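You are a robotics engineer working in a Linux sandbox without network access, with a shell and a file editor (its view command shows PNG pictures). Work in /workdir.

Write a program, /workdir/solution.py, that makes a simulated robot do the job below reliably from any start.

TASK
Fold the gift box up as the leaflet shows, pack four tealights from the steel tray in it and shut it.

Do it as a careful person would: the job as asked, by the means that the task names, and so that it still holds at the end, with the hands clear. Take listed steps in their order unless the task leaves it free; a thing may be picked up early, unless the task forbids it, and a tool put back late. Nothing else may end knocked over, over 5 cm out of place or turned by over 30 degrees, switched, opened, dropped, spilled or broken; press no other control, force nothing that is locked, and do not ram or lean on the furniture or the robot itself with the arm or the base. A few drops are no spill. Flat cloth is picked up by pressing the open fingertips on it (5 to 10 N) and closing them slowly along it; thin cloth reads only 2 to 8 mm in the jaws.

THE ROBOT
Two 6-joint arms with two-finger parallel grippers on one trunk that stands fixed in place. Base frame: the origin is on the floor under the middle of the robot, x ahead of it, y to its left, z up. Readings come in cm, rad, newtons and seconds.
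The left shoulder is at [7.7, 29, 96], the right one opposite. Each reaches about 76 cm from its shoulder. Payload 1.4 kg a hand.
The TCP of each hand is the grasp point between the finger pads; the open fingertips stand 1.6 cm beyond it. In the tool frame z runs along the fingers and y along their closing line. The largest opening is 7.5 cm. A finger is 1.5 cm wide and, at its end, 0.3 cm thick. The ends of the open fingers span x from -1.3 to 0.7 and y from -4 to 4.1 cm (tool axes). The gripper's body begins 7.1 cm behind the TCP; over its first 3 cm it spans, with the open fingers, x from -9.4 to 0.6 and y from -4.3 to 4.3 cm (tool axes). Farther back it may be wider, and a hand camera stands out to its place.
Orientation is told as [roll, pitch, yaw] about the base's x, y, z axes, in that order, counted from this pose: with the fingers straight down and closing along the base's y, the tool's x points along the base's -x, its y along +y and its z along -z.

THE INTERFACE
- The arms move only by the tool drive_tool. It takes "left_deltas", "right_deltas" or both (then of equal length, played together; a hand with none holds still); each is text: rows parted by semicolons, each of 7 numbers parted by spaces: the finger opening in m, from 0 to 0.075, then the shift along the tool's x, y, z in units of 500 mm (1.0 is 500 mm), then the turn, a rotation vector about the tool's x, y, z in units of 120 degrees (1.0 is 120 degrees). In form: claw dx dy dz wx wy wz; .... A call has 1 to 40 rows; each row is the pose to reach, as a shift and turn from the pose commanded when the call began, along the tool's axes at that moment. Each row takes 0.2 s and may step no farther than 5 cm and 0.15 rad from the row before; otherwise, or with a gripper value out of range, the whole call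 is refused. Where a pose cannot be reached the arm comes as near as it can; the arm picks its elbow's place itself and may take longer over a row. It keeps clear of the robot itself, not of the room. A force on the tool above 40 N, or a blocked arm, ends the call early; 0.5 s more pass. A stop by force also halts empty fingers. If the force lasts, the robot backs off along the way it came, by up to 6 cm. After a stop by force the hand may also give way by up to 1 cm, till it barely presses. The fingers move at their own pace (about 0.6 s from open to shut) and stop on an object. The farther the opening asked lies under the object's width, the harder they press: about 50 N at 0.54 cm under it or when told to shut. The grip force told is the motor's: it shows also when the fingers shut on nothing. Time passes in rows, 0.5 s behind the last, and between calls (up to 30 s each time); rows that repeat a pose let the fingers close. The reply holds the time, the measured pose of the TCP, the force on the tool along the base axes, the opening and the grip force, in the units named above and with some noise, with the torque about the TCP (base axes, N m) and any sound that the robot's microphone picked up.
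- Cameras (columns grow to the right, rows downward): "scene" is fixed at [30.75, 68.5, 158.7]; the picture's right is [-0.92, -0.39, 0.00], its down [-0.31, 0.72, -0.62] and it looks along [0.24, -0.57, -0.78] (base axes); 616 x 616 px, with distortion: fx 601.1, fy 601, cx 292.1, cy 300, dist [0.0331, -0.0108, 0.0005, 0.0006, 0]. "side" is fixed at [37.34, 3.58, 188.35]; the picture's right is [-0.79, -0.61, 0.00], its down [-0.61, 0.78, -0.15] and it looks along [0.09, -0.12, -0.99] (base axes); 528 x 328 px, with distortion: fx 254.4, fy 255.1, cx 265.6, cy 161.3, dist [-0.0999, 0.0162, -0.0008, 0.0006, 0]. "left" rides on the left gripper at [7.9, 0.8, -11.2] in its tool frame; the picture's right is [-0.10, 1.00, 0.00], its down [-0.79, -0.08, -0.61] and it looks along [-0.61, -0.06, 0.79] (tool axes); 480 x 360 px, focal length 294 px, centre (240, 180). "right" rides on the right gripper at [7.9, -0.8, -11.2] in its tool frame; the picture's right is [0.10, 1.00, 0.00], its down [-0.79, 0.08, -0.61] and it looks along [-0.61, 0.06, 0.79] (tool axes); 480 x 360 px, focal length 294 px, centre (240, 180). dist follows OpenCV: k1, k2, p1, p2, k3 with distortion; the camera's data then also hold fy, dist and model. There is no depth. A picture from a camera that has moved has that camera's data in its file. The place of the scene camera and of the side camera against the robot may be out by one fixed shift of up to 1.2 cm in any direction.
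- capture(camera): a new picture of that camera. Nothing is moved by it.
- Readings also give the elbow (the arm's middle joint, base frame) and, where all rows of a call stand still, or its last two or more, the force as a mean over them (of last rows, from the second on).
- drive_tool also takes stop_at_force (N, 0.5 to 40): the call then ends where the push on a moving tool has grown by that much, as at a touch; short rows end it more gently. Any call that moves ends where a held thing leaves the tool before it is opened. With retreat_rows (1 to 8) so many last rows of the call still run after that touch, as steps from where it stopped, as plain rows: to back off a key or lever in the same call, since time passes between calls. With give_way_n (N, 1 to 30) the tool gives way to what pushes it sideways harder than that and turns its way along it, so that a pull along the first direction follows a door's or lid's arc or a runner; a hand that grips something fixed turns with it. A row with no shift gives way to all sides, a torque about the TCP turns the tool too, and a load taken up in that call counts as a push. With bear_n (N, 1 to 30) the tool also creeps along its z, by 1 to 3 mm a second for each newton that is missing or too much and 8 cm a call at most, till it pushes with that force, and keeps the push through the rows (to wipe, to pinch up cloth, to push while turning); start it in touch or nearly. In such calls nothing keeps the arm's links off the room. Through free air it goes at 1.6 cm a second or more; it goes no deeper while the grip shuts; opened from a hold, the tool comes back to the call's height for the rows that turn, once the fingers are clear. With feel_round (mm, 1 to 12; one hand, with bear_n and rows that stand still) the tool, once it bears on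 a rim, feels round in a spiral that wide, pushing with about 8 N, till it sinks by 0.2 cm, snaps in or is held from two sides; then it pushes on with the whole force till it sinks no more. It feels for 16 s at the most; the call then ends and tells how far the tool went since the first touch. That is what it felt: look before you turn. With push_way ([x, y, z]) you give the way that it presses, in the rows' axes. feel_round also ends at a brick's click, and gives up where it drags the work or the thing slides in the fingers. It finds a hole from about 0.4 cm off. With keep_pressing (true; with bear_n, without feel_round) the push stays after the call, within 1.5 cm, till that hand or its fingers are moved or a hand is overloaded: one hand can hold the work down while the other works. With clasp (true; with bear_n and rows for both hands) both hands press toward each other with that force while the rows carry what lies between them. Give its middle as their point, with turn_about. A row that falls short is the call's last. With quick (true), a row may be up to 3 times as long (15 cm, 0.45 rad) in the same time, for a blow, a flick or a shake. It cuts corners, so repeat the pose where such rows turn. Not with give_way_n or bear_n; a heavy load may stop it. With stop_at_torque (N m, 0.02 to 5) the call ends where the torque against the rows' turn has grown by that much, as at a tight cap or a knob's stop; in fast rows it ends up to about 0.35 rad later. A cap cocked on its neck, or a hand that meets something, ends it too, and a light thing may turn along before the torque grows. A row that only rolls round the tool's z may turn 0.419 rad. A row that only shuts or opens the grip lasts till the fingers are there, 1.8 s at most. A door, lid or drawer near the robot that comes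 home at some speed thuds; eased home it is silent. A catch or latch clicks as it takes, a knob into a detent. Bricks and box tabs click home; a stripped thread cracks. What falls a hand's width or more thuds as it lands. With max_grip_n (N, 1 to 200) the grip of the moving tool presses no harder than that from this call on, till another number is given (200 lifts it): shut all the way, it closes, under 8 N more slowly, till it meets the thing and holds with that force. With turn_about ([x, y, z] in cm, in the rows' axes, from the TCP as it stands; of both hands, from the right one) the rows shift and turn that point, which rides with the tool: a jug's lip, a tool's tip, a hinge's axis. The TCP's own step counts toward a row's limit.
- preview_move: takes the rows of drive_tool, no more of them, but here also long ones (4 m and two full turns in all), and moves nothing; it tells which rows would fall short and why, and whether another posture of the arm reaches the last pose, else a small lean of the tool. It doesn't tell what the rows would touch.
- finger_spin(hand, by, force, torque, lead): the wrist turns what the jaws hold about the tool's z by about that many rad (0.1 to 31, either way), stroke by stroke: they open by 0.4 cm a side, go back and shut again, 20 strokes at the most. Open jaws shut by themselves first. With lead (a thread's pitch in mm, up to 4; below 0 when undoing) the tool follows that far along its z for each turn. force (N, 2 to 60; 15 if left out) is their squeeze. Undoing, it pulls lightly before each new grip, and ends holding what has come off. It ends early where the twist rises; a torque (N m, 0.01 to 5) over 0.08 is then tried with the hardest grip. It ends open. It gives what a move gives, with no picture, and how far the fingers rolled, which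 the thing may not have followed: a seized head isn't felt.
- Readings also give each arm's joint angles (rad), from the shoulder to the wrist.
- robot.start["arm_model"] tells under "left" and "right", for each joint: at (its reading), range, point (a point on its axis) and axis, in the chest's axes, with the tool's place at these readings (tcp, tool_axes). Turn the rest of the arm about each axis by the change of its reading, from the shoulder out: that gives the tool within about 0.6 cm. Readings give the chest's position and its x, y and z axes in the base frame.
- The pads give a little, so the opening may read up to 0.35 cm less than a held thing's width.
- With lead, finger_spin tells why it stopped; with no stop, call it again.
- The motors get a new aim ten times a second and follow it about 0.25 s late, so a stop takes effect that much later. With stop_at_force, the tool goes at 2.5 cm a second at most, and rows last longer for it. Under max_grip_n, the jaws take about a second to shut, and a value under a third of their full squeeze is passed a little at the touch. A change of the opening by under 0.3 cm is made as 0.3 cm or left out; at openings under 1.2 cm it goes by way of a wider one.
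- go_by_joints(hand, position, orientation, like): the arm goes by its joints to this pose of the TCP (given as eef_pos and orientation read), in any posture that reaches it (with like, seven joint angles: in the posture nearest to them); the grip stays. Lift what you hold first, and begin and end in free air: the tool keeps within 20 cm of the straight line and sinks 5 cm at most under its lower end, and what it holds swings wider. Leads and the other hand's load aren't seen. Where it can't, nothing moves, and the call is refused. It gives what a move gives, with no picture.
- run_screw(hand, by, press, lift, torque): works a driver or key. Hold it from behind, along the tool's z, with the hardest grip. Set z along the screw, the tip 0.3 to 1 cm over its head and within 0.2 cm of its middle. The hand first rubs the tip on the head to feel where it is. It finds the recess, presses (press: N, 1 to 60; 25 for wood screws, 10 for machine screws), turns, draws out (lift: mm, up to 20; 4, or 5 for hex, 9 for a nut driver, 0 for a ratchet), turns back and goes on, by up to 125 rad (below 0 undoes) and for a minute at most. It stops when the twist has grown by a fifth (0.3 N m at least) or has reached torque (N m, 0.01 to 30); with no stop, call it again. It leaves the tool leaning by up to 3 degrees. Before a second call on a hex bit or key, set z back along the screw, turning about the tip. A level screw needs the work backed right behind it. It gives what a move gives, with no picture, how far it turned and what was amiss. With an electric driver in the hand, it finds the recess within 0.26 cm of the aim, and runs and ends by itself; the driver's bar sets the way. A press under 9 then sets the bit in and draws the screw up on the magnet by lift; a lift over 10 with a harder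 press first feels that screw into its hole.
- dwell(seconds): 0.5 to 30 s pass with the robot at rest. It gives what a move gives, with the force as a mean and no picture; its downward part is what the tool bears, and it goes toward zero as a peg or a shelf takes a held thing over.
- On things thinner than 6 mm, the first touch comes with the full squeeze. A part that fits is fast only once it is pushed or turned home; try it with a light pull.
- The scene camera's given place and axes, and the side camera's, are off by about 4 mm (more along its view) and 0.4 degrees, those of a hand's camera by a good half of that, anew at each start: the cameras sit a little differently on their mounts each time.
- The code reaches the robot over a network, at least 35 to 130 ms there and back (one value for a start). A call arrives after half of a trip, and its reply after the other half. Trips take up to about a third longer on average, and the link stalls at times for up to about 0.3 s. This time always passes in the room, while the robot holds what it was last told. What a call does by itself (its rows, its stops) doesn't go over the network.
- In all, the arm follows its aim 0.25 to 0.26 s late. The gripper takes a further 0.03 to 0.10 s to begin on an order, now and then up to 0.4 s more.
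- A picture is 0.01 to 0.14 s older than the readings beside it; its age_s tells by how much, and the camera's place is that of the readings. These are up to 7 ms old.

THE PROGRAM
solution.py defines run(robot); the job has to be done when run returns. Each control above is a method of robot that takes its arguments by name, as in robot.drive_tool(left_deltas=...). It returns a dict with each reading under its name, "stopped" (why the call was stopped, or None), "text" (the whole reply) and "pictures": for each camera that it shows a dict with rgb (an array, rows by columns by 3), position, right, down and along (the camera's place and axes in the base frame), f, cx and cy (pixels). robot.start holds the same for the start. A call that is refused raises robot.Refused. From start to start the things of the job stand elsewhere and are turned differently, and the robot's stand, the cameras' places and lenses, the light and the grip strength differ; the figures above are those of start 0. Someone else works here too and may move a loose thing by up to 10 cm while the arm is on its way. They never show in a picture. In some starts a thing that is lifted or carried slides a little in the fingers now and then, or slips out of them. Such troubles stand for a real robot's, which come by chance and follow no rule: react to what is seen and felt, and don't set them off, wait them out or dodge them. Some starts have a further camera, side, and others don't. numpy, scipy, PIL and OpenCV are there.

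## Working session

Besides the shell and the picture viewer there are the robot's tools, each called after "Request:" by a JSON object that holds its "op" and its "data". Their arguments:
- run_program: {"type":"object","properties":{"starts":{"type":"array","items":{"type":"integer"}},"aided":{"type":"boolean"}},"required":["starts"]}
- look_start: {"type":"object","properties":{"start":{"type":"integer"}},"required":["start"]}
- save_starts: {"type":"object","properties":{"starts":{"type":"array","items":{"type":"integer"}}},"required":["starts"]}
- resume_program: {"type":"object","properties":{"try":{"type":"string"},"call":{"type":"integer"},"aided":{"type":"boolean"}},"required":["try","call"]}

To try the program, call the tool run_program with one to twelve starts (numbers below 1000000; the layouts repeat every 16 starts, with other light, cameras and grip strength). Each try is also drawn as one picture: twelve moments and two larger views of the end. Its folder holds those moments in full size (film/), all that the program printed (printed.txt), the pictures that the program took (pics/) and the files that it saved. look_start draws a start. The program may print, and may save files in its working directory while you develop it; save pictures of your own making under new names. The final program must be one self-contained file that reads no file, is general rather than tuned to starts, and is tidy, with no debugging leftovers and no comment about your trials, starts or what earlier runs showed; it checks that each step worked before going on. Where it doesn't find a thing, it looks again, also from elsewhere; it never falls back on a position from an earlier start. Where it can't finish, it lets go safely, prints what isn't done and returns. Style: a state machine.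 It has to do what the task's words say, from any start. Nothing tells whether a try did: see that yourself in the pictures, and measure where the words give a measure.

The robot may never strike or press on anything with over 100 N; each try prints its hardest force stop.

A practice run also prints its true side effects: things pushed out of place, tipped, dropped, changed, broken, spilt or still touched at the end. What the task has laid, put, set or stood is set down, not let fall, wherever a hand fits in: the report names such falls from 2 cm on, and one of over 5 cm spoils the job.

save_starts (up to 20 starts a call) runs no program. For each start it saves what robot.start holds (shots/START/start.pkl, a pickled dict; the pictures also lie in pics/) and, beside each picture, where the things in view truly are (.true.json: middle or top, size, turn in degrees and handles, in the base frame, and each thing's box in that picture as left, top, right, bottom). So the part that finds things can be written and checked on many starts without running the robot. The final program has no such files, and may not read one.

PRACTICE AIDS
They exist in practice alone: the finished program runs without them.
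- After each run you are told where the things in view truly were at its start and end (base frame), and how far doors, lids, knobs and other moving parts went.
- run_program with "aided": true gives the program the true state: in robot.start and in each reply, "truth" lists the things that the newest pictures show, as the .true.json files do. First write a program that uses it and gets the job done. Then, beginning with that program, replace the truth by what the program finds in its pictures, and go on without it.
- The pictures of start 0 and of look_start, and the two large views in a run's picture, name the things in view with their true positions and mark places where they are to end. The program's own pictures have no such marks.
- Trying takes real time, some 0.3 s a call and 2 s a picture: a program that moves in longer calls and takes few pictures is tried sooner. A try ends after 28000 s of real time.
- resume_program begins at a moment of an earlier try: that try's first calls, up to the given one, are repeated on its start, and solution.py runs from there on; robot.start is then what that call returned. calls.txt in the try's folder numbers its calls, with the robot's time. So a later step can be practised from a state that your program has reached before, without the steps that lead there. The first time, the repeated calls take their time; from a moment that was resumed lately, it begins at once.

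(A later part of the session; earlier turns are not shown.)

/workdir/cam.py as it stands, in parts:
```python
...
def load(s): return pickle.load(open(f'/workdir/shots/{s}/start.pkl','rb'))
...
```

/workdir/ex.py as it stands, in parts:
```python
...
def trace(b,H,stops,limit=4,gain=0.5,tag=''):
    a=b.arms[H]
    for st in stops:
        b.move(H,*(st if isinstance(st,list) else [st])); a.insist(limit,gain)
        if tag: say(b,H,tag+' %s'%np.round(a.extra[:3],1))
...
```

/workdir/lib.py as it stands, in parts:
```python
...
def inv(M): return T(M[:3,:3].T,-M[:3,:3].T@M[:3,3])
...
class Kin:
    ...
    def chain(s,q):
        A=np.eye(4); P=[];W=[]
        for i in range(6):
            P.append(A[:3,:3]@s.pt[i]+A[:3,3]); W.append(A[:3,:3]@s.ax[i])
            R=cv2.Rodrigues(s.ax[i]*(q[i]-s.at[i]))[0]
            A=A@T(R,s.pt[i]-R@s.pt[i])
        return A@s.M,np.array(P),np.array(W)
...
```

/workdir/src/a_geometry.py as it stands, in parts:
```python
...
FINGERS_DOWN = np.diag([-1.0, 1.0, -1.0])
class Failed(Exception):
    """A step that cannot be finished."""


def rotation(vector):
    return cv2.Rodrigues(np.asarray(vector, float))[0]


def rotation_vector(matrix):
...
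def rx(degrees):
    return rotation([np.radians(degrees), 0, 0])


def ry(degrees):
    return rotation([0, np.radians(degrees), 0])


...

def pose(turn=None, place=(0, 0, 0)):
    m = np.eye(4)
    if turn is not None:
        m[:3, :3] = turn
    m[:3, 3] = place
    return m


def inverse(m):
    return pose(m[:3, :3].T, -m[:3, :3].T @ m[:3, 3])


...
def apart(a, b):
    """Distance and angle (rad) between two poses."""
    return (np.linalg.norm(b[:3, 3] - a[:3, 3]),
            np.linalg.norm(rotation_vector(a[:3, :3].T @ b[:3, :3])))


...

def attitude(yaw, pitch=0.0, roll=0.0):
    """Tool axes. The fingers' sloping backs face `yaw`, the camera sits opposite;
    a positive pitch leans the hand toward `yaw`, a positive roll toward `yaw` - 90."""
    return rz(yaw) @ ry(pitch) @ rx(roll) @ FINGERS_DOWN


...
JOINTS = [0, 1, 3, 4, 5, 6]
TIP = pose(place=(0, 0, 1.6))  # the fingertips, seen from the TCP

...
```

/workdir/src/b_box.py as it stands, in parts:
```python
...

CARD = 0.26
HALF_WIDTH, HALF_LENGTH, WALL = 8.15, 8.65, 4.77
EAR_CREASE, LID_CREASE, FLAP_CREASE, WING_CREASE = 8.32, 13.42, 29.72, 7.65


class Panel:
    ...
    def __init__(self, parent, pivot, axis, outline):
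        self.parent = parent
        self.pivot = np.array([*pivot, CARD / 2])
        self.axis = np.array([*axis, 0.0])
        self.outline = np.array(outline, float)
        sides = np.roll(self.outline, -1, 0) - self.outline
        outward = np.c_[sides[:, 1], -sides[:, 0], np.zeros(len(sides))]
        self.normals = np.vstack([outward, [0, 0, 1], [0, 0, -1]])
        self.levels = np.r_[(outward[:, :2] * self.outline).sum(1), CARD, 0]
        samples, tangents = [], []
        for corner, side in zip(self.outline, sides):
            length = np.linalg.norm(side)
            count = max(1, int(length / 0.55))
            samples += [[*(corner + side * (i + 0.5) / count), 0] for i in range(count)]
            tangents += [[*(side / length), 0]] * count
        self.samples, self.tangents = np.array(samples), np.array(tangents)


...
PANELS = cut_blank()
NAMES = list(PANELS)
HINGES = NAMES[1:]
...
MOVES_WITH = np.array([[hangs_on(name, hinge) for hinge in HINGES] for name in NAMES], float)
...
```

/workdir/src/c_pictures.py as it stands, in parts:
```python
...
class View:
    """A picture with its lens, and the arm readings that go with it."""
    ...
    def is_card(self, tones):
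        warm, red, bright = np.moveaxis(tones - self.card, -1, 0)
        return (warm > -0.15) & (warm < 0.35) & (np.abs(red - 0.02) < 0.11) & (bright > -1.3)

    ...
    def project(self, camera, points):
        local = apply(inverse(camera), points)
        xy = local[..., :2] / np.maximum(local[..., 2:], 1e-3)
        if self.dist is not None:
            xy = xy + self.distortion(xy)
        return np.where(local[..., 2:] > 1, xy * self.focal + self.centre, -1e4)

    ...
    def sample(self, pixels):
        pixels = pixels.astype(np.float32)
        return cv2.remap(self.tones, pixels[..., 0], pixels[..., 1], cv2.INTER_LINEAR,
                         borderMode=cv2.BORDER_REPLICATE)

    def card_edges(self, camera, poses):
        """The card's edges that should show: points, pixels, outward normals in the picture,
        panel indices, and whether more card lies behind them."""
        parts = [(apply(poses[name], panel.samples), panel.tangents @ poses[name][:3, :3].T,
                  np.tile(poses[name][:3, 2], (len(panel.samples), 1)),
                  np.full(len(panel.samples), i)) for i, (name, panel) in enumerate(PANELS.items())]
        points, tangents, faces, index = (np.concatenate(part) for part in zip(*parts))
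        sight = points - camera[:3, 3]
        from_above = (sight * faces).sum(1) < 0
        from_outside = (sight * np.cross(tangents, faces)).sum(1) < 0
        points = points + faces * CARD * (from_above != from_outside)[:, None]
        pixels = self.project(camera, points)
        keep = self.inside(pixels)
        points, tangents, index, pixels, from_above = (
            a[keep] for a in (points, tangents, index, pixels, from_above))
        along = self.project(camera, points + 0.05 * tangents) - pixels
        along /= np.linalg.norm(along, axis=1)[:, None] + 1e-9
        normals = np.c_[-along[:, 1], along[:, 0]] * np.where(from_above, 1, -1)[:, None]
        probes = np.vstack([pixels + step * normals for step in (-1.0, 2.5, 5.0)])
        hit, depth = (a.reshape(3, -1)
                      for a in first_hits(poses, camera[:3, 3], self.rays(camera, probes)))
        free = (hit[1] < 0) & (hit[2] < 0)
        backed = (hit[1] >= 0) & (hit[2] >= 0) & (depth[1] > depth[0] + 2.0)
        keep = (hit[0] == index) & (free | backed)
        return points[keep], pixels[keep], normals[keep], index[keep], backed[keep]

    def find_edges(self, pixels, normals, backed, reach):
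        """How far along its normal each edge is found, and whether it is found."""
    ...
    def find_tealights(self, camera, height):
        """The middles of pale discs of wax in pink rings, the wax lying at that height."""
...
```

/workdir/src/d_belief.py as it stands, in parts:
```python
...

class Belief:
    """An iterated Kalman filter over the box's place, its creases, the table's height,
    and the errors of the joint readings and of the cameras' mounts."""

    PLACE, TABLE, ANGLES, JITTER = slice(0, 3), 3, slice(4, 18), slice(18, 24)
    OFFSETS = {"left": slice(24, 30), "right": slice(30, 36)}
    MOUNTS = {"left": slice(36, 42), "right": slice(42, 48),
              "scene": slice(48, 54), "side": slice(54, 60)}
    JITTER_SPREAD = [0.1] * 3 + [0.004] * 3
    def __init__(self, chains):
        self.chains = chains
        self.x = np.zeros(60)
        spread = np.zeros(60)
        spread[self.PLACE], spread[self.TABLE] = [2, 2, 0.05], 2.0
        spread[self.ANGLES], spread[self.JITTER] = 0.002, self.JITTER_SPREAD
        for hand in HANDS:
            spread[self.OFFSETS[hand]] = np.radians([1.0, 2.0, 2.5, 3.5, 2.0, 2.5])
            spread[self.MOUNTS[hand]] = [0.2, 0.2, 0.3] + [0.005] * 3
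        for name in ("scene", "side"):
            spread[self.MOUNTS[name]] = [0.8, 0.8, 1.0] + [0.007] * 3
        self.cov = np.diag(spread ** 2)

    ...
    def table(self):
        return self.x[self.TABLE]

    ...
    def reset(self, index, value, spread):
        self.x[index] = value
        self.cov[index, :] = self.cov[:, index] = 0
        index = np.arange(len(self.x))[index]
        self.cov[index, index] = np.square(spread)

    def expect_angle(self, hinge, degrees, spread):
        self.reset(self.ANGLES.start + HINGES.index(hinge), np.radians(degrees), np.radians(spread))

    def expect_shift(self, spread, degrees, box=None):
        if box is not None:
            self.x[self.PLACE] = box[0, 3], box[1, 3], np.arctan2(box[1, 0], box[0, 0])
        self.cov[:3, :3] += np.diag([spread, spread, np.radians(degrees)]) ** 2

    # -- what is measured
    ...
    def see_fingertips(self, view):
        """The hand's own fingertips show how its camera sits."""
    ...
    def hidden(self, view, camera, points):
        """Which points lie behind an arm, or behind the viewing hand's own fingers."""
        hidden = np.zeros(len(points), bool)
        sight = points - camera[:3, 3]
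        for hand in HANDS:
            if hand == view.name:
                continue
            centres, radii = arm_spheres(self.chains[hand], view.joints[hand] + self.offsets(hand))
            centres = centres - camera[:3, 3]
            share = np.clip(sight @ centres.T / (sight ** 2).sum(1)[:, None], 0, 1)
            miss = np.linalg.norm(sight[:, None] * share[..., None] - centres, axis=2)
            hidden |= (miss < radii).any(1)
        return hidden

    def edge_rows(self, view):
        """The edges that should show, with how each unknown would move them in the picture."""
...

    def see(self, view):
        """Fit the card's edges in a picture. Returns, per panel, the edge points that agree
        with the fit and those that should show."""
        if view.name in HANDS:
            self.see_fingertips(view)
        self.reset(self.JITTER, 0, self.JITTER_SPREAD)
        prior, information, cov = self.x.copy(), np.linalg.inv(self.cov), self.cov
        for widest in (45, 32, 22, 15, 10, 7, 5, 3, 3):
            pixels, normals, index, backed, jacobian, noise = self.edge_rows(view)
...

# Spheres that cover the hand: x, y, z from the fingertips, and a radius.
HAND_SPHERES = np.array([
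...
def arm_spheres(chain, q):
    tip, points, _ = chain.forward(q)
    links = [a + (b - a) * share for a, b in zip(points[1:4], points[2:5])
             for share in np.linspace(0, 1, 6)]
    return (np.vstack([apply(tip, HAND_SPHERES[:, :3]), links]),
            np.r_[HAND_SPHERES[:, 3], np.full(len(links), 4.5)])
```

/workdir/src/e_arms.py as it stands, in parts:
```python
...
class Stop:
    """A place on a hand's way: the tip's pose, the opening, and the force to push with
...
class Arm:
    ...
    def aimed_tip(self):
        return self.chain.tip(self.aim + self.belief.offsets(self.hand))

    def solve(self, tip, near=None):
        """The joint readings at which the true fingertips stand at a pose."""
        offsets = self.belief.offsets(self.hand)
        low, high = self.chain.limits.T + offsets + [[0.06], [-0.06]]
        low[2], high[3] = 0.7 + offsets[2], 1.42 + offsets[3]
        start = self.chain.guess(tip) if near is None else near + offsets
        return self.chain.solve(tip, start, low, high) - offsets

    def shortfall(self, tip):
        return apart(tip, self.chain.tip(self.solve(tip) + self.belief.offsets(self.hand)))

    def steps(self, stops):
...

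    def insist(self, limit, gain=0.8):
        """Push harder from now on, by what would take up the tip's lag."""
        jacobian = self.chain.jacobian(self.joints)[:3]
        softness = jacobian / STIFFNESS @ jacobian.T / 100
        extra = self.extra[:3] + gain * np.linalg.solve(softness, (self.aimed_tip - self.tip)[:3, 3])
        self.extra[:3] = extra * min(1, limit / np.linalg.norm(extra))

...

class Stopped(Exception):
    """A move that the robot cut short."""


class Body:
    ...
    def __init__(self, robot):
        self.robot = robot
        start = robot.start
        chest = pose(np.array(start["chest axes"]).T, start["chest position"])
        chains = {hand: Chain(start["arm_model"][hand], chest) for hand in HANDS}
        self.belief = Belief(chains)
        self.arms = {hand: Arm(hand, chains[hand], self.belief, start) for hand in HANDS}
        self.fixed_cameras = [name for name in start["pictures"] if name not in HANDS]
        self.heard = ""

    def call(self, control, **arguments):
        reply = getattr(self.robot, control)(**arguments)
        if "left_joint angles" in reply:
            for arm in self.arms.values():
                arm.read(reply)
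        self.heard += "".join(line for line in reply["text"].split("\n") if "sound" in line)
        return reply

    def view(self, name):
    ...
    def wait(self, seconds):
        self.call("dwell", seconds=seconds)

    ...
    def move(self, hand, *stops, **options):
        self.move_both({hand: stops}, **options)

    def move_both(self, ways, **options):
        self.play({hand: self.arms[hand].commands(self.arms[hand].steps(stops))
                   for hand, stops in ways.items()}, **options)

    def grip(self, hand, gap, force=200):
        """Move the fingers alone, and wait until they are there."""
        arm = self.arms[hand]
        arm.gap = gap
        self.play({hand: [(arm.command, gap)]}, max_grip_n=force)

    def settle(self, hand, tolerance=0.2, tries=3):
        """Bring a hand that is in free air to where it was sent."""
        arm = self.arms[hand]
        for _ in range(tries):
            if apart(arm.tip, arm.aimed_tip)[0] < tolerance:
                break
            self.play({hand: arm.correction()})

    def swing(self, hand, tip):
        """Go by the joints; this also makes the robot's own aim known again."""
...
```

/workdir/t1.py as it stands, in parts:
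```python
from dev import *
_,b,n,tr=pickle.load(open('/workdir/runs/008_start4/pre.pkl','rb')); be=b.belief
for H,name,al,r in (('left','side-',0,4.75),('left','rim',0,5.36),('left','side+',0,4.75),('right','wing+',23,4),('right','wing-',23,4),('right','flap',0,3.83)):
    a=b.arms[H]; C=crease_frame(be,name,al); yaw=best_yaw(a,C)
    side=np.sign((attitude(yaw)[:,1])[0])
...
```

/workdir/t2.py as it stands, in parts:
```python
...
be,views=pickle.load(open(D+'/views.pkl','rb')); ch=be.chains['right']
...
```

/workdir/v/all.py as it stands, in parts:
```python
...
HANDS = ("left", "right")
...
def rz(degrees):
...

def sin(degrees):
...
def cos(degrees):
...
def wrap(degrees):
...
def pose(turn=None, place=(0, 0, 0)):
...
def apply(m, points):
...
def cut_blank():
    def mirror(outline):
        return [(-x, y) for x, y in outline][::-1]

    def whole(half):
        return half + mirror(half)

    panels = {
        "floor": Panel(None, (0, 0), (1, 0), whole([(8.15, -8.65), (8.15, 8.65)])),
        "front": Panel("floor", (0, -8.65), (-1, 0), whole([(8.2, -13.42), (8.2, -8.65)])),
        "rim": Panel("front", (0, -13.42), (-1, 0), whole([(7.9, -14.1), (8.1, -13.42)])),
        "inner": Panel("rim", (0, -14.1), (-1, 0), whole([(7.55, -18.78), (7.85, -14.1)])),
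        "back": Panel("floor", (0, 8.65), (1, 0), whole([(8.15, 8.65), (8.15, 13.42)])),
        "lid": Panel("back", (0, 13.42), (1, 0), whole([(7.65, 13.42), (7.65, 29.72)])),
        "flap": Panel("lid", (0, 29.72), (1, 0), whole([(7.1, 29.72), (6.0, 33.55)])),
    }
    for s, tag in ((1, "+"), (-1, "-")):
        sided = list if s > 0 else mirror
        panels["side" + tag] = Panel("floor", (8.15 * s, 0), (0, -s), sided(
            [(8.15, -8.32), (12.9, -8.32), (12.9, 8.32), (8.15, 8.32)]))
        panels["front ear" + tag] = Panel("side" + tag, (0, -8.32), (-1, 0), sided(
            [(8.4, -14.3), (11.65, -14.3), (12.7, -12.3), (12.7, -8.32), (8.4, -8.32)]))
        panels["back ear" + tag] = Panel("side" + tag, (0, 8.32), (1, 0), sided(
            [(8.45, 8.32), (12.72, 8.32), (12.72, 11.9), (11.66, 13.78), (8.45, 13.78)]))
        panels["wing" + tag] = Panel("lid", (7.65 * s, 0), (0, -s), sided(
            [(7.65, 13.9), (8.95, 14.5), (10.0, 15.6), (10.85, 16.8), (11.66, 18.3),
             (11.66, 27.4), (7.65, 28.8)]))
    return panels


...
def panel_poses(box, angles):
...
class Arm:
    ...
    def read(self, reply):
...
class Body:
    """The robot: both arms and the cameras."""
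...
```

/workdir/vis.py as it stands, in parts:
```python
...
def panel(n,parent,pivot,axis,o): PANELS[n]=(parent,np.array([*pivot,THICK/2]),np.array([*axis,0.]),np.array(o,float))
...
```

```bash
cd /workdir; mkdir -p old && cp -r src old/src_exploration && cp dev.py ex.py old/ && mv an*.py t1.py t2.py tab.py outline.py old/ 2>/dev/null
python3 - <<'EOF'
import re
p='src/b_box.py'; s=open(p).read()
s=s.replace('''CARD = 0.26
HALF_WIDTH, HALF_LENGTH, WALL = 8.15, 8.65, 4.77
EAR_CREASE, LID_CREASE, FLAP_CREASE, WING_CREASE = 8.32, 13.42, 29.72, 7.65
''','''CARD = 0.26
HALF_WIDTH, HALF_LENGTH, EAR_CREASE = 8.15, 8.65, 8.32
WALL, RIM, INNER_WALL, LID, FLAP, WING = 4.77, 0.68, 4.68, 16.3, 3.83, 4.01
''')
s=s.replace('''        self.outline = np.array(outline, float)
        sides = np.roll(self.outline, -1, 0) - self.outline
''','''        outline = np.array(outline, float)
        self.corners = np.c_[outline, np.zeros(len(outline))]
        sides = np.roll(outline, -1, 0) - outline
''').replace("(outward[:, :2] * self.outline)","(outward[:, :2] * outline)").replace("zip(self.outline, sides)","zip(outline, sides)")
s+='''

def heading(degrees):
    """In the upright plane across a crease (x inward, z up): where a panel folded so far points."""
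    return np.array([-cos(degrees), sin(degrees)])


def on_panels(folds, lengths, off=CARD / 2):
    """In that plane: the end of a row of panels, moved `off` the last one's outer face."""
    total = np.cumsum(folds)
    return [0, CARD / 2] + heading(total) @ lengths + off * heading(total[-1] - 90)


def on_inner_wall(front, roll, along, off=CARD / 2):
    return on_panels([front, 0.55 * roll, 0.45 * roll], [WALL, RIM, along], off)


def on_lid(back, lid, along, off=CARD / 2):
    return on_panels([back, lid], [WALL, along], off)
'''
open(p,'w').write(s)

p='src/c_pictures.py'; s=open(p).read()
s=s.replace('''    def card_edges(self, camera, poses):''','''    def chart(self, camera, grid):
        """The tones at a grid of points, and which of those lie in the picture."""
        pixels = self.project(camera, grid)
        return self.sample(pixels), self.inside(pixels)

    def card_edges(self, camera, poses):''')
s+='''

# ---------------------------------------------------------------- finding shapes on the table

CELL = 0.5  # the side of a chart's cell
TRAY_SIZE, TRAY_RIM, TRAY_FLOOR, WAX = (17.0, 19.0), 1.2, 0.4, 2.1


def level_grid(middle, half, height):
    steps = np.arange(-round(half / CELL), round(half / CELL) + 1) * CELL
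    x, y = np.meshgrid(middle[0] + steps, middle[1] + steps)
    return np.dstack([x, y, np.full_like(x, height)])


def stencil(polygons, half):
    """A chart that is 1 inside the polygons; their origin is its middle."""
    cells = round(half / CELL)
    chart = np.zeros((2 * cells + 1, 2 * cells + 1), np.float32)
    for polygon in polygons:
        corners = np.round((np.clip(polygon, -200, 200) / CELL + cells) * 8).astype(np.int32)
        cv2.fillConvexPoly(chart, corners, 1.0, shift=3)
    return chart


def best_match(pairs, turns):
    """The shift and turn at which patterns agree best with their charts, and how well."""
    scores = 0
    for chart, pattern in pairs:
        middle = (len(pattern) // 2,) * 2
        scores = scores + np.array([cv2.matchTemplate(chart.astype(np.float32), cv2.warpAffine(
            pattern, cv2.getRotationMatrix2D(middle, -float(turn), 1), pattern.shape), cv2.TM_CCORR)
            for turn in turns])
    k, row, column = np.unravel_index(scores.argmax(), scores.shape)
    return (np.array([column, row]) - scores.shape[1] // 2) * CELL, turns[k], scores.max()


def find_tray(view, camera, near, table):
    """The middle and the turn of a rim of the tray's size, or None."""
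    tones, shown = view.chart(camera, level_grid(near, 28, table + TRAY_RIM))
    rough = cv2.morphologyEx(tones[..., 2], cv2.MORPH_GRADIENT, np.ones((2, 2), np.uint8))
    rough = np.minimum(rough / 0.3, 1)
    corners = np.array([(1, 1), (-1, 1), (-1, -1), (1, -1)])
    rim, outside, around = (stencil([corners * (np.array(TRAY_SIZE) / 2 + grown)], 16)
                            - stencil([corners * (np.array(TRAY_SIZE) / 2 + grown - 1)], 16)
                            for grown in (0.25, 1.75, 2.75))
    pattern = rim / rim.sum() - (outside + around) / (outside + around).sum()
    shift, turn, score = best_match([(rough * shown, pattern)], np.arange(0, 180, 3))
    return (near[:2] + shift, turn, score)
'''
open(p,'w').write(s)

p='src/d_belief.py'; s=open(p).read()
s=s.replace('''            share = np.clip(sight @ centres.T / (sight ** 2).sum(1)[:, None], 0, 1)
            miss = np.linalg.norm(sight[:, None] * share[..., None] - centres, axis=2)
            hidden |= (miss < radii).any(1)
''','''            for centre, radius in zip(centres, radii):
                share = np.clip((sight @ centre) / (sight ** 2).sum(-1), 0, 1)
                hidden |= ((sight * share[..., None] - centre) ** 2).sum(-1) < radius ** 2
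''').replace('''"""Which points lie behind an arm, or behind the viewing hand's own fingers."""
        hidden = np.zeros(len(points), bool)''','''"""Which points lie behind an arm that does not carry the camera."""
        hidden = np.zeros(points.shape[:-1], bool)''')
a=s.index('    def see(self, view):'); b=s.index('# Spheres that cover the hand')
s=s[:a]+'''    def fit(self, view):
        """Fit the card's edges in a picture. Returns, per panel, the edge points that agree
        with the fit and those that a right fit would find."""
        self.reset(self.JITTER, 0, self.JITTER_SPREAD)
        prior, information, cov = self.x.copy(), np.linalg.inv(self.cov), self.cov
        for widest in (45, 32, 22, 15, 10, 7, 5, 3, 3):
            pixels, normals, index, backed, jacobian, noise = self.edge_rows(view)
            if len(pixels) < 6:
                self.x = prior
                return np.zeros((2, len(NAMES)))
            doubt = np.sqrt(((jacobian @ self.cov) * jacobian).sum(1))
            reach = int(np.clip(3 * np.percentile(doubt, 90), 3, widest))
            offsets, found = view.find_edges(pixels, normals, backed, reach)
            found &= np.abs(offsets) < 3 * doubt + 3
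            width = np.minimum(3 * doubt + 3, reach)
            step = np.zeros(len(prior))
            for share in (1, 0.6, 0.4, 0.3):
                miss = offsets - jacobian @ step
                weight = (found / (1 + (miss / (share * width)) ** 2) ** 2
                          / np.maximum(noise, width / 3) ** 2)
                cov = np.linalg.inv(information + jacobian.T @ (jacobian * weight[:, None]))
                step = cov @ (jacobian.T @ (weight * offsets) - information @ (self.x - prior))
            self.x += step
        self.cov = (cov + cov.T) / 2
        agree = found & (np.abs(offsets - jacobian @ step) < 1.5)
        return (np.bincount(index, agree, len(NAMES)),
                np.bincount(index, np.where(backed, 0.3, 0.8), len(NAMES)))

    def search(self, views, reach, turn):
        """Where the box's silhouette fits the pictures best, within that reach and turn."""
        box, poses, pairs = self.box, self.poses(), []
        grid = level_grid(box[:2, 3], 40 + reach, self.table)
        for view in views:
            camera = self.camera(view)[0]
            tones, shown = view.chart(camera, grid)
            shown[shown] = ~self.hidden(view, camera, grid[shown])
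            pale = tones[..., 2] > view.card[2] - 0.4
            chart = np.where(view.is_card(tones), 1.0, -1.0 * pale) * shown
            rays = [apply(poses[name], panel.corners) - camera[:3, 3] for name, panel in PANELS.items()]
            inside = stencil([camera[:2, 3] - box[:2, 3] + ray[:, :2] * (self.table - camera[2, 3])
                              / np.minimum(ray[:, 2:], -1) for ray in rays], 40)
            around = cv2.dilate(inside, np.ones((13, 13), np.uint8)) - inside
            pairs.append((chart, inside - 2 * around))
        shift, turned, _ = best_match(pairs, np.arange(-turn, turn + 1, 4))
        return pose(rz(turned) @ box[:3, :3], box[:3, 3] + [*shift, 0])

    def see(self, view, guesses=()):
        """Take in a picture. The guesses are other sets of angles to start the fit from.
        Returns whether the box was recognised; if not, the picture changes nothing."""
        if view.name in HANDS:
            self.see_fingertips(view)
        prior, fits = (self.x, self.cov), []
        for moved in (False, True):
            for guess in guesses or [{}]:
                self.x, self.cov = prior[0].copy(), prior[1].copy()
                for hinge, degrees in guess.items():
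                    self.expect_angle(hinge, degrees, 8)
                if moved:
                    self.expect_box(self.search([view], 14, 28), 1.0, 3)
                agree, due = self.fit(view)
                doubtful = MOVES_WITH[:, [HINGES.index(hinge) for hinge in guess]].any(1)
                merit = agree.sum() - 0.6 * due.sum() - 8 * moved
                fits.append((merit, agree.sum() / max(due.sum(), 25), self.x, self.cov))
                if fits[-1][1] > 0.85 and agree[doubtful].sum() >= 0.8 * due[doubtful].sum():
                    return True
        _, share, self.x, self.cov = max(fits, key=lambda fit: fit[0])
        if share < 0.6:
            self.x, self.cov = prior
        return share >= 0.6


'''+s[b:]
s=s.replace('''    def expect_shift(self, spread, degrees, box=None):
        if box is not None:
            self.x[self.PLACE] = box[0, 3], box[1, 3], np.arctan2(box[1, 0], box[0, 0])
        self.cov[:3, :3] += np.diag([spread, spread, np.radians(degrees)]) ** 2
''','''    def expect_shift(self, spread, degrees):
        self.cov[:3, :3] += np.diag([spread, spread, np.radians(degrees)]) ** 2

    def expect_box(self, box, spread, degrees):
        self.x[self.PLACE] = box[0, 3], box[1, 3], np.arctan2(box[1, 0], box[0, 0])
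        self.expect_shift(spread, degrees)
''')
open(p,'w').write(s)
EOF
cat > t_search.py <<'EOF'
import glob,pickle,json,time,sys
exec(''.join(open(f).read() for f in sorted(glob.glob('/workdir/src/[a-e]*.py'))))
np.set_printoptions(linewidth=200,suppress=True,precision=1)
class R: pass
for k in range(16):
    r=R(); r.start=pickle.load(open(f'shots/{k}/start.pkl','rb')); b=Body(r); be=b.belief
    views=[View(n,p,{h:a.joints for h,a in b.arms.items()},{h:a.opening for h,a in b.arms.items()}) for n,p in r.start['pictures'].items()]
    tr={}
    for f in glob.glob(f'shots/{k}/pics/*.true.json'):
        j=json.load(open(f)); j=j if isinstance(j,list) else j.get('things',j)
        for t in j: tr[t['name']]=t
    be.x[:4]=45,10,0,74; t=time.time()
    B=be.search(views,36,180); be.expect_box(B,0,0); t1=time.time()-t
    out=[]
    for v in sorted(views,key=lambda v:v.name in HANDS):
        ag,due=be.fit(v); out.append('%s %d/%d'%(v.name[:2],ag.sum(),due.sum()))
    g=tr['gift box']
    print(k,'search',B[:2,3]-g['centre'][:2],'%.0f'%wrap(np.degrees(np.arctan2(B[1,0],B[0,0]))-g['yaw']),'fit',be.x[:2]-g['centre'][:2],'%.0f'%wrap(np.degrees(be.x[2])-g['yaw']),'z %.1f'%be.table,*out,'%.1fs'%t1,end=' | ')
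    g=tr.get('steel tray')
    if g:
      for v in views:
        c=np.array(g['centre']); 
        if v.inside(v.project(be.camera(v)[0],c[None]),30)[0]:
            m,turn,s=find_tray(v,be.camera(v)[0],c+[4,-5,0],be.table); print(v.name[:2],m-c[:2],'%d'%(wrap(2*(turn-g['yaw']))/2),'%.2f'%s,len(v.find_tealights(be.camera(v)[0],76.1)),end='; ')
    print()
EOF
python3 t_search.py
```

```text
0 search [-0.7 -0.2] -2 fit [ 0.1 -0.1] 1 z 74.7 sc 250/208 si 3/186 ri 40/32 le 160/172 1.5s | 
1 search [ 0.2 -0.2] 0 fit [ 0.1 -0.2] 0 z 74.0 sc 247/209 si 248/200 ri 101/108 le 166/158 1.4s | sc [-1.  1.] -2 0.43 2; ri [-0.5  0. ] 1 0.67 3; le [3. 5.] 4 0.46 2; si [ 0.  -0.5] -2 0.53 4; 
2 search [0.5 0.3] 2 fit [0.6 0.5] 0 z 74.3 sc 218/212 si 159/168 ri 0/0 le 58/70 1.4s | sc [1.5 1. ] -1 0.60 4; ri [0.  0.5] 2 0.52 4; si [ 1.  -0.5] -4 0.37 1; 
3 search [ 0.  -0.7] 2 fit [-0.3 -0.5] 0 z 74.2 sc 180/207 si 206/180 ri 0/0 le 96/84 1.4s | sc [-1.  0.] -89 0.40 2; ri [-1.5  0.5] -5 0.46 3; si [0.5 0. ] 1 0.53 4; 
4 search [0.5 0. ] 0 fit [0.3 0.1] 0 z 74.8 sc 159/155 si 188/156 ri 74/60 le 144/132 1.4s | sc [1.  0.5] 1 0.58 4; ri [0.5 0. ] 1 0.52 3; le [4.  4.5] -2 0.49 2; si [0.5 0. ] 1 0.44 3; 
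5 search [ 1.1 -2. ] 2 fit [-0.2 -0.7] 0 z 73.6 sc 209/208 si 214/186 ri 84/88 le 149/132 1.4s | sc [-0.5 -0. ] 0 0.54 4; ri [-0.5 -0.5] 0 0.66 3; si [-0.5 -0.5] 0 0.43 3; 
6 search [ 0.4 -0.7] -2 fit [ 0.6 -0. ] -0 z 74.0 sc 246/208 si 219/178 ri 121/116 le 131/117 1.4s | sc [0.  1.5] 1 0.47 3; ri [0. 0.] -2 0.51 2; si [1. 0.] -2 0.64 4; 
7 search [0.5 0.3] 3 fit [-0.6  0. ] 1 z 73.9 sc 254/211 si 258/208 ri 51/40 le 159/163 1.4s | 
8 search [-0.2 -0.7] 0 fit [ 0.3 -0.1] -0 z 74.2 sc 236/208 si 205/179 ri 48/84 le 158/152 1.4s | sc [2.  1.5] -89 0.48 3; ri [0. 0.] 1 0.64 3; le [3.  3.5] -8 0.45 2; si [0.5 0. ] 1 0.39 2; 
9 search [0.8 0.6] 0 fit [0.1 0.3] -0 z 74.2 sc 212/209 si 193/174 ri 0/24 le 167/206 1.3s | 
10 search [0.2 1.2] 0 fit [0.6 0.2] 0 z 74.1 sc 233/208 si 164/161 ri 50/44 le 160/149 1.4s | 
11 search [-0.1  0.4] 0 fit [-0.1  0.1] 0 z 74.1 sc 247/209 si 171/156 ri 90/74 le 95/105 1.4s | sc [0.  0.5] 0 0.55 4; ri [-0.5  0.5] 0 0.46 2; si [0. 0.] 0 0.41 2; 
12 search [0.7 0. ] 1 fit [ 0.3 -0.5] 0 z 74.2 sc 249/207 si 226/181 ri 119/131 le 172/171 1.4s | sc [0.5 0. ] -1 0.62 4; ri [-0.5  0. ] 2 0.52 3; le [0.  0.5] 2 0.31 2; si [-0.5 -0.5] -88 0.44 4; 
13 search [-0.9  0.4] 1 fit [-0.5  0.3] 0 z 74.1 sc 262/212 si 219/176 ri 0/0 le 110/108 1.5s | sc [-1.   1.5] -90 0.40 3; ri [-1.5  0.5] -21 0.34 2; le [-0.5  1. ] 0 0.56 2; si [-1.   0.5] -90 0.39 0; 
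14 search [-0.1 -0.7] 2 fit [-0.8 -0.1] 0 z 73.7 sc 263/210 si 197/160 ri 0/0 le 171/169 1.3s | sc [0.  0.5] 0 0.67 4; si [-0.5  0. ] 0 0.58 4; 
15 search [0.2 0.3] 2 fit [-0.6 -0. ] 0 z 73.8 sc 137/120 si 206/172 ri 76/112 le 195/190 1.4s | sc [-1.  0.] 1 0.72 3; ri [-1.5  0. ] 1 0.44 2; le [-1.5  0.5] 4 0.36 3; si [-0.5  0.5] 1 0.37 1; 
```

```bash
cd /workdir; python3 - <<'EOF'
p='src/a_geometry.py'; s=open(p).read()
s=s.replace('''import re

import cv2''','''"""Fold a mailer box from its flat blank, pack four tealights in it and shut it.

A model of the card is fitted to the pictures before and after each deed. The state machine
at the end of the file goes on only when that fit shows that the deed has worked.
"""
import re
from collections import Counter
from itertools import product

import cv2''')
s=s.replace('''    """A step that cannot be finished."""

''','''    """A step that cannot be finished."""


class Lost(Failed):
    """A picture in which the box is not recognised."""

''')
s=s.replace('''def pose(turn=None''','''def azimuth(vector):
    return np.degrees(np.arctan2(vector[1], vector[0]))


def pose(turn=None''')
s=s.replace('''def inverse(m):''','''def shift(x=0.0, y=0.0, z=0.0):
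    return pose(place=(x, y, z))


def inverse(m):''')
s=s.replace('''    return rz(yaw) @ ry(pitch) @ rx(roll) @ FINGERS_DOWN
''','''    return rz(yaw + toward) @ ry(-lean) @ rz(-toward) @ FINGERS_DOWN
''').replace('''def attitude(yaw, pitch=0.0, roll=0.0):
    """Tool axes. The fingers' sloping backs face `yaw`, the camera sits opposite;
    a positive pitch leans the hand toward `yaw`, a positive roll toward `yaw` - 90."""''','''def attitude(yaw, lean=0.0, toward=0.0):
    """Tool axes. The fingers' sloping sides face `yaw` and the camera sits opposite;
    the fingers point `lean` off the vertical, toward `yaw` + `toward`."""''')
s=s.replace("TIP = pose(place=(0, 0, 1.6))","TIP = shift(z=1.6)")
open(p,'w').write(s)

p='src/c_pictures.py'; s=open(p).read()
s=s.replace('''    shift, turn, score = best_match([(rough * shown, pattern)], np.arange(0, 180, 3))
    return (near[:2] + shift, turn, score)
''','''    offset, _, score = best_match([(rough * shown, pattern)], np.arange(0, 180, 3))
    return np.r_[near[:2] + offset, table + TRAY_FLOOR] if score > 0.33 else None
''').replace('"""The middle and the turn of a rim of the tray\'s size, or None."""','"""The middle of a rim of the tray\'s size, or None."""')
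open(p,'w').write(s)

p='src/d_belief.py'; s=open(p).read()
s=s.replace('''        shift, turned, _ = best_match(pairs, np.arange(-turn, turn + 1, 4))
        return pose(rz(turned) @ box[:3, :3], box[:3, 3] + [*shift, 0])''','''        offset, turned, _ = best_match(pairs, np.arange(-turn, turn + 1, 4))
        return pose(rz(turned) @ box[:3, :3], box[:3, 3] + [*offset, 0])''')
s=s.replace('''        self.x = np.zeros(60)
''','''        self.guesses = [{}]  # sets of angles that the last deed may have left, the likeliest first
        self.x = np.zeros(60)
        self.x[:4] = WORKSPACE[0], WORKSPACE[1], 0, WORKSPACE[2]
''')
s=s.replace('''class Belief:''','''WORKSPACE = (45, 10, 74)  # the middle of the search, at the usual height of a table


class Belief:''')
s=s.replace('''    def expect_shift(self, spread, degrees):''','''    def expect_fold(self, hinge, *likely):
        self.guesses = [{hinge: degrees} for degrees in (*likely, 0, 25, 50, 75, 100)]
        self.expect_shift(0.6, 2)

    def loosen(self, degrees, *hinges):
        for hinge in hinges:
            i = self.ANGLES.start + HINGES.index(hinge)
            self.cov[i, i] += np.radians(degrees) ** 2

    def expect_shift(self, spread, degrees):''')
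a=s.index('    def see(self, view, guesses=()):'); b=s.index('# Spheres that cover the hand')
s=s[:a]+'''    def see(self, view):
        """Take in a picture, fitting it from one guess after the other until one convinces.
        Returns whether the box was recognised; if not, the picture changes nothing."""
        if view.name in HANDS:
            self.see_fingertips(view)
        prior, fits = (self.x, self.cov), []
        for moved, guess in product((False, True), self.guesses):
            self.x, self.cov = prior[0].copy(), prior[1].copy()
            for hinge, degrees in guess.items():
                self.expect_angle(hinge, degrees, 8)
            if moved:
                self.expect_box(self.search([view], 14, 28), 1.0, 3)
            agree, due = self.fit(view)
            doubtful = MOVES_WITH[:, [HINGES.index(hinge) for hinge in guess]].any(1)
            share = agree.sum() / max(due.sum(), 25)
            fits.append((agree.sum() - 0.6 * due.sum() - 8 * moved, share, self.x, self.cov))
            if share > 0.85 and agree[doubtful].sum() >= 0.8 * due[doubtful].sum():
                break
        _, share, self.x, self.cov = max(fits, key=lambda fit: fit[0])
        if share < 0.6:
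            self.x, self.cov = prior
        elif all(self.doubt(hinge) < 6 for hinge in list(self.guesses[0])[:1]):
            self.guesses = [{}]
        return share >= 0.6


'''+s[b:]
open(p,'w').write(s)

p='src/e_arms.py'; s=open(p).read()
s=s.replace('''    def shortfall(self, tip):
        return apart(tip, self.chain.tip(self.solve(tip) + self.belief.offsets(self.hand)))
''','''    def posture(self, tip):
        """The true joint angles for a pose, and how far short of it they fall."""
        q = self.solve(tip) + self.belief.offsets(self.hand)
        distance, angle = apart(tip, self.chain.tip(q))
        return q, distance + 10 * angle

    def bearing(self, point):
        return azimuth(point - self.chain.points[0])

    def radius(self, point):
        return np.linalg.norm((point - self.chain.points[0])[:2])

    def awkwardness(self, *tips):
        total = 0
        for tip in tips:
            q, shortfall = self.posture(tip)
            total += shortfall + 0.3 * abs(q[5]) + 0.004 * (self.radius(tip[:3, 3]) - 36) ** 2
        return total

    def reaching(self, point, upright_to=43):
        """A pose at a point with the camera toward the shoulder, leaning where it is far off."""
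        lean = np.clip(3 * (self.radius(point) - upright_to), 0, 35)
        return pose(attitude(self.bearing(point), lean), point)

    def viewpoint(self, point, distance):
        """A pose from which the hand's camera sees a point well clear of the fingers."""
        return self.reaching(point, 42) @ shift(distance * sin(19) - 7.9, 0, 12.8 - distance * cos(19))
''')
s=s.replace("def insist(self, limit, gain=0.8):","def insist(self, limit):").replace("gain * np.linalg.solve(softness","0.5 * np.linalg.solve(softness")
s=s.replace("class Stopped(Exception):","class Stopped(Failed):")
s=s.replace('''        self.heard = ""
''','').replace('''        self.heard += "".join(line for line in reply["text"].split("\\n") if "sound" in line)
''','')
s=s.replace('''    def grip(self, hand''','''    def trace(self, hand, *ways, limit=4):
        """Go along one list of stops after the other, pushing harder where the hand lags."""
        arm = self.arms[hand]
        for stops in ways:
            self.move(hand, *stops)
            arm.insist(limit)
        arm.extra = np.zeros(6)

    def grip(self, hand''')
s+='''

OUTER, MIDDLE, INNER = -1, 0, 1


class Section:
    """A hand that works in the upright plane across a crease, its fingers closing in that plane:
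    x runs inward from the crease, z up from the table."""

    def __init__(self, arm, hinge, along=0.0, samples=((0, 0), (0, -35))):
        """`samples` are pairs of x and lean that the hand will have to reach."""
        self.arm, self.hinge, self.along, self.trim = arm, hinge, along, 0.0
        costs = {}
        for self.yaw in (90, -90):
            costs[self.yaw] = arm.awkwardness(*[self.stop((x, 1), lean).tip for x, lean in samples])
        self.yaw = min(costs, key=costs.get)
        self.awkwardness = costs[self.yaw]

    @property
    def frame(self):
        panel = PANELS[self.hinge]
        inward = np.cross(panel.axis, [0, 0, 1])
        origin = panel.pivot * [1, 1, 0] + np.abs(panel.axis) * self.along
        return self.arm.belief.box @ pose(rz(azimuth(inward)), origin)

    @property
    def sense(self):
        return -np.sign(self.yaw)

    def stop(self, point, lean=0.0, finger=MIDDLE, gap=0.0, force=(0, 0), speed=2.5,
             opening=None, share=1.0):
        """One finger at a point, the hand leaning outward. `opening` is asked for instead of
        `gap` to squeeze; with a `share` under 1 the other finger bears part of the force."""
        x, z = np.asarray(point) - finger * gap / 2 * np.array([cos(lean), sin(lean)])
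        frame = self.frame
        tip = frame @ pose(ry(-lean - self.trim) @ attitude(self.yaw), (x, 0, z))
        return Stop(tip, gap if opening is None else opening, frame[:3, :3] @ [force[0], 0, force[1]],
                    speed, finger * self.sense * share * gap / 2)

    def where(self, finger):
        """Where a finger has got to, and how the hand leans."""
        tip = inverse(self.frame) @ self.arm.tip
        across = self.sense * tip[:3, 1]
        point = tip[:3, 3] + finger * across * self.arm.opening / 2
        return point[[0, 2]], np.degrees(np.arcsin(across[2]))
'''
open(p,'w').write(s)
EOF
cat > src/f_folding.py <<'EOF'


# ---------------------------------------------------------------- deeds of the hands

def side_of(hinge):
    return 1 if hinge.endswith("+") else -1


def raised(stop, height, speed=2.5):
    return Stop(shift(z=height) @ stop.tip, stop.gap, speed=speed)


def backed_off(stop, distance, speed=2.5):
    return Stop(stop.tip @ shift(z=-distance), stop.gap, speed=speed)


def clearance(spheres, others):
    distances = np.linalg.norm(spheres[0][:, None] - others[0], axis=2)
    return (distances - spheres[1][:, None] - others[1]).min()


class Hands(Body):
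    """What the hands can do to the card, the tray and the tealights."""

    HOVER = (-1, 8.5)  # over a crease: clear of a standing wall, and near enough to see it well

    def __init__(self, robot):
        super().__init__(robot)
        self.parked, self.holding, self.work_place = set(), set(), None

    # -- getting about

    def look(self, hand):
        """Bring the belief up to date with the hand's camera. Returns the picture."""
        view = self.view(hand)
        if not self.belief.see(view):
            raise Lost("the box is not where it was")
        if self.work_place is not None and not self.box_is_at(self.work_place):
            raise Failed("the box has left its place")
        return view

    def box_is_at(self, place):
        distance, angle = apart(self.belief.box, place)
        return distance < 3.5 and np.degrees(angle) < 10

    def rise(self, hand):
        arm = self.arms[hand]
        tops = [apply(m, PANELS[name].corners)[:, 2].max() for name, m in self.belief.poses().items()]
        lack = max(self.belief.table + 11, max(tops) + 4) - arm.aimed_tip[2, 3]
        self.holding.discard(hand)
        if lack > 1:
            self.move(hand, Stop(arm.aimed_tip), Stop(shift(z=lack) @ arm.aimed_tip))

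    def park(self, hand):
        if hand not in self.parked:
            self.rise(hand)
            aside = 42 if hand == "left" else -42
            self.swing(hand, pose(attitude(0), (30, aside, self.belief.table + 24)))
            self.parked.add(hand)

    def approach(self, hand, tip, gap=None):
        """Bring a hand over its work; the other one makes way, unless it holds the box."""
        for other in set(HANDS) - {hand} - self.holding:
            self.park(other)
        self.rise(hand)
        self.parked.discard(hand)
        self.swing(hand, tip)
        if gap is not None:
            self.move(hand, Stop(tip, gap), max_grip_n=200)

    def let_go(self, hand):
        arm = self.arms[hand]
        if hand not in self.parked:
            arm.extra, arm.gap = np.zeros(6), arm.opening
            self.move(hand, Stop(arm.tip, min(7.5, arm.opening + 2), speed=1))
            self.rise(hand)

    # -- raising a panel with one hand

    def press_down(self, cut, foot):
        """Set the inner finger on the card, `foot` inside the crease, and the outer one on the
        table. Returns where the inner one has come to stand."""
        hand, cut.trim = cut.arm.hand, 0.0
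        self.move(hand, cut.stop(self.HOVER, gap=7.5), cut.stop((foot - 3.75, 1), gap=7.5))
        self.settle(hand)
        self.move(hand, cut.stop((foot, CARD), 2, INNER, 7.5, speed=0.7),
                  cut.stop((foot, CARD), 2, INNER, 7.5, (0, -20), 1, share=0))
        point, lean = cut.where(INNER)
        cut.trim = lean - 2
        return point[0]

    def release(self, cut, foot, lean, end_lean, gap):
        """Open, so that the panel springs back, and draw the hand out."""
        cut.arm.gap = cut.arm.opening
        free = cut.stop((foot, CARD), end_lean, INNER, gap, speed=1)
        ways = [cut.stop((foot, CARD), lean, INNER, gap, (0, -17), 0.5),
                cut.stop((foot, CARD), end_lean, INNER, gap, (0, -8), 1), free, backed_off(free, 5)]
        cut.trim = 0.0
        self.move(cut.arm.hand, *ways, cut.stop(self.HOVER, gap=7.5))

    def pinch(self, cut, length, angle, most=35, top=120, end=None, foot=7.0):
        """The inner finger holds the card down; the outer one catches the panel's edge and lifts
        it, up to `top`, as the hand tilts by `most`. Closing then folds it on, to `end`.
        Returns whether the edge stayed on the finger."""
        hand, flat = cut.arm.hand, angle < 5
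        foot = self.press_down(cut, min(foot, (7.0 if flat else 6.7) - length * cos(angle)))
        span, share = foot + length * cos(angle), 0.4 if flat else 0.9
        catch = cut.stop((foot, CARD), 2, INNER, span, (0, -26), 1, span - 2, share)
        self.move(hand, cut.stop((foot, CARD), 2, INNER, 7.5, (0, -26), 1, share=share), *[catch] * 5,
                  max_grip_n=16 if end is None else 14)
        if cut.arm.opening < span - 1.3:
            self.release(cut, foot, 2, 2, 7.5)
            return False
        if flat:
            foot = cut.arm.opening - length
        way, overlap = [], length * sin(angle)
        for fold in np.arange(angle, top, 5):
            edge = np.array([foot + length * cos(fold), length * sin(fold)])
            chord = np.linalg.norm(edge)
            tilt = (azimuth(edge) - np.degrees(np.arcsin(overlap / chord))
                    - 2 * max(0, 1 - (fold - angle) / 30))
            if tilt > most:
                break
            way.append((tilt, np.sqrt(chord ** 2 - overlap ** 2)))
            if fold - tilt > 65:
                break
        (tilt, gap), least = way[-1], 0.0
        if end is not None:
            least = max(0.0, foot * cos(tilt) + length * cos(end - tilt))
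            way += [(tilt, g) for g in np.linspace(gap, least + CARD, 7)[1:]]
        stops = [cut.stop((foot, CARD), -t, INNER, g, (0, -30), 0.6, max(g - 2, least)) for t, g in way]
        chunk = 10 if flat else 5
        for i in range(0, len(stops), chunk):
            self.move(hand, *stops[i:i + chunk])
        kept = cut.arm.opening > way[-1][1] - 1.2
        self.release(cut, foot, -tilt, -tilt, 6.5)
        return kept

    def flatten(self, cut, length, angle, end, foot, seconds):
        """Lay a standing panel over on the card, so that it springs back to about upright."""
        hand = cut.arm.hand
        foot = self.press_down(cut, min(foot, 6.7 - length * cos(angle)))

        def stop(fold, tilt, speed):
            if fold - tilt < 90:
                gap = foot * cos(tilt) + length * cos(fold - tilt) - 0.25
            else:
                gap = (foot * sin(fold) + CARD / 2 * (1 + cos(fold))
                       - 0.3 * cos(fold - tilt)) / sin(fold - tilt) - 0.4
            return cut.stop((foot, CARD), -tilt, INNER, gap, (0, -26), speed)

        self.move(hand, cut.stop((foot, CARD), 0, INNER, 7.5, (0, -26), 1), stop(angle, 5, 1), max_grip_n=25)
        for fold in np.linspace(angle, end, 5)[1:]:
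            tilt = min(28, 5 + (fold - angle) / 2)
            self.move(hand, stop(fold, tilt, 0.6))
        if seconds:
            self.wait(seconds)
        self.release(cut, foot, -tilt, -10, 7.5)

    def fold_up(self, cut, length, enough, end=None, foot=4.6, seconds=0):
        """Pinch a panel, round after round, until it stays at `enough`. Card springs back, so
        the last round lays it over to `end`; without one the crease keeps most of its spring."""
        hand, hinge, belief = cut.arm.hand, cut.hinge, self.belief
        self.approach(hand, cut.stop((-1, 14)).tip)
        self.look(hand)
        self.move(hand, cut.stop(self.HOVER, gap=7.5))
        for _ in range(9):
            self.look(hand)
            angle = max(0.0, belief.angles[hinge])
            if angle >= enough:
                return
            belief.loosen(2, *[name for name in HINGES if PANELS[name].parent == hinge])
            if angle < 8:
                belief.expect_fold(hinge, 14)
                if not self.pinch(cut, length, 0.0 if angle < 5 else angle, most=30, top=40):
                    belief.guesses.insert(0, {hinge: angle})
            elif angle < 22:
                belief.expect_fold(hinge, 32, angle)
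                self.pinch(cut, length, angle)
            elif end is None:
                belief.expect_fold(hinge, 50, angle)
                self.pinch(cut, length, angle, most=25, end=100, foot=3.4)
            elif angle < 55:
                belief.expect_fold(hinge, 75, angle)
                self.pinch(cut, length, angle, most=36, end=135, foot=3.4)
            else:
                belief.expect_fold(hinge, 86, angle)
                self.flatten(cut, length, angle, end, foot, seconds)
                end = min(end + 6, 172)
        raise Failed(f"the {hinge} does not stay up")

    def right_wall(self, hand, hinge):
        """Push a side wall that has sagged outward back past the upright."""
        cut = Section(self.arms[hand], hinge, -2, [(2, 0)])
        edge = -WALL * cos(min(90, self.belief.angles[hinge]))

        def stop(x, z, speed=2.5):
            return cut.stop((x, z), 0, OUTER, 4, speed=speed)

        self.approach(hand, stop(edge - 1.5, 11).tip, 4)
        self.belief.expect_fold(hinge, 85)
        self.move(hand, stop(edge - 1.5, 7), stop(edge - 1.5, 3.2), stop(edge - 0.5, 3.2))
        self.trace(hand, [stop(-0.2, 3.2, 1)], [stop(0.5, 3.2, 1)])
        self.wait(5)
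        self.move(hand, stop(-1.7, 3.2, 1), stop(-1.7, 10))
        self.look(hand)

    # -- moving and holding the box

    def carry(self, goal):
        """Take the box by a standing side wall and slide it to a place."""
        belief = self.belief

        def cost(cut):
            there = goal @ inverse(belief.box) @ cut.stop((0, 1.8)).tip
            return cut.awkwardness + cut.arm.awkwardness(there) + 0.05 * abs(cut.along - 2)

        cut = min((Section(arm, hinge, along, [(0, 0)]) for arm in self.arms.values()
                   for hinge in ("side+", "side-") if belief.angles[hinge] > 60
                   for along in (-4, 0, 4)), key=cost)
        hand, arm = cut.arm.hand, cut.arm
        self.approach(hand, cut.stop((0, 10)).tip, 4)
        self.look(hand)
        lean = 90 - belief.angles[cut.hinge]
        point = on_panels([90 - lean], [1.7], 0)
        grasp = cut.stop(point, lean, gap=4, speed=1.5)
        self.move(hand, raised(grasp, 7), backed_off(grasp, 4), grasp)
        self.settle(hand)
        self.grip(hand, 0, 40)
        if arm.opening > 0.8:
            raise Failed("the side wall is not between the fingers")
        held, end = inverse(arm.tip) @ belief.box, Stop(goal @ inverse(belief.box) @ grasp.tip, 0)
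        try:
            self.move(hand, raised(Stop(grasp.tip), 0.3), raised(end, 0.3, 1.5), end, through=False)
            self.settle(hand)
        finally:
            belief.expect_box(arm.tip @ held, 1.0, 4)
            belief.loosen(3, cut.hinge)
        self.move(hand, Stop(end.tip, 4), Stop(end.tip, 4), raised(Stop(end.tip), 9))
        self.look(hand)

    def hold_floor(self, hand, busy):
        """Press the floor down with shut fingers, leaning away from the other hand's `busy` poses."""
        arm, belief = self.arms[hand], self.belief
        other = next(a for a in self.arms.values() if a is not arm)
        taken = [np.concatenate(part) for part in zip(
            *[arm_spheres(other.chain, other.posture(tip)[0]) for tip in busy])]
        card = np.vstack([apply(m, PANELS[name].samples) for name, m in belief.poses().items()])
        card = card[card[:, 2] > belief.table + 1]
        choices = []
        for x, roll, toward, lean in product((-3, 0, 3), (-90, -45, 0, 45, 90), range(-60, 61, 30), (20, 35)):
            point = apply(belief.box, (x, 6, 0.2))
            tip = pose(attitude(arm.bearing(point) + roll, lean, toward - roll), point)
            q, shortfall = arm.posture(tip)
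            centres, radii = arm_spheres(arm.chain, q)
            room = min(clearance((centres[1:], radii[1:]), (card, 0)),
                       (centres[3:, 2] - radii[3:]).min() - belief.table)
            choices.append((min(clearance((centres, radii), taken), 4) + 2 * min(room, 1.5)
                            - 5 * shortfall - 0.02 * lean - 0.005 * abs(roll), inverse(belief.box) @ tip))
        grasp = max(choices, key=lambda choice: choice[0])[1]
        self.approach(hand, shift(z=11) @ belief.box @ grasp, 0)
        self.look(hand)
        tip = belief.box @ grasp
        self.move(hand, Stop(shift(z=8) @ tip), Stop(shift(z=2) @ tip), Stop(tip, speed=1),
                  Stop(tip, force=(0, 0, -22)))
        self.holding.add(hand)

    def hold_front(self, hand):
        """Take the rolled front wall between the fingers."""
        cut = Section(self.arms[hand], "front")
        self.approach(hand, cut.stop((0.33, 10)).tip, 4)
        self.look(hand)
        self.move(hand, cut.stop((0.33, 8), gap=4), cut.stop((0.33, 1.5), gap=4))
        self.settle(hand)
        grasp = cut.stop((0.33, 1.5))
        self.move(hand, grasp, grasp, cut.stop((0.33, 1.5), force=(0, -5)), max_grip_n=30)
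        self.belief.expect_shift(0.3, 1.5)
        self.holding.add(hand)

    # -- the ears

    def ear_stop(self, arm, hinge, fold, off=0.0):
        """A fingertip low on an ear's outer face, where the side wall bears the push best."""
        belief, side, end = self.belief, side_of(hinge), -1 if "front" in hinge else 1
        ear = panel_poses(belief.box, {**belief.angles, hinge: fold})[hinge]
        length = np.ptp(PANELS[hinge].corners[:, 1])
        point = apply(ear, (side * (HALF_WIDTH + 1), end * (EAR_CREASE + 0.7 * length), -off))
        point[2] = belief.table + 1.2
        outward, away, bearing = azimuth(-ear[:3, 2]), azimuth(end * belief.box[:3, 1]), arm.bearing(point)
        wanted = wrap(away - bearing) + (wrap(outward - away) if fold > 90 else 0)
        yaw = bearing + np.clip(wanted, -108, 108)
        lean = np.interp(fold, (110, 135), (0, 22)) * sin(min(90, 1.5 * abs(bearing + wanted - yaw)))
        gap = np.interp(fold, (100, 120), (4, 0))
        finger = np.sign(side * belief.box[:3, 0] @ attitude(away)[:, 1])
        return Stop(pose(attitude(yaw, lean, outward + 180 - yaw), point) @ shift(-0.7, -finger * gap / 2),
                    gap, speed=1.5)

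    def fold_ear(self, hand, hinge, enough):
        """Sweep an ear inward, far past its place, until it stays at `enough`."""
        arm, belief = self.arms[hand], self.belief

        def stop(fold, off=0.0):
            return self.ear_stop(arm, hinge, fold, off)

        self.approach(hand, raised(stop(belief.angles[hinge], 1.5), 10).tip, 4)
        self.look(hand)
        for end in (155, 162, 166):
            angle = belief.angles[hinge]
            if angle >= enough:
                return
            belief.expect_fold(hinge, 80, angle)
            belief.loosen(6, PANELS[hinge].parent)
            self.move(hand, raised(stop(angle, 1.5), 8), raised(stop(angle, 1.5), 5), stop(angle, 1.5))
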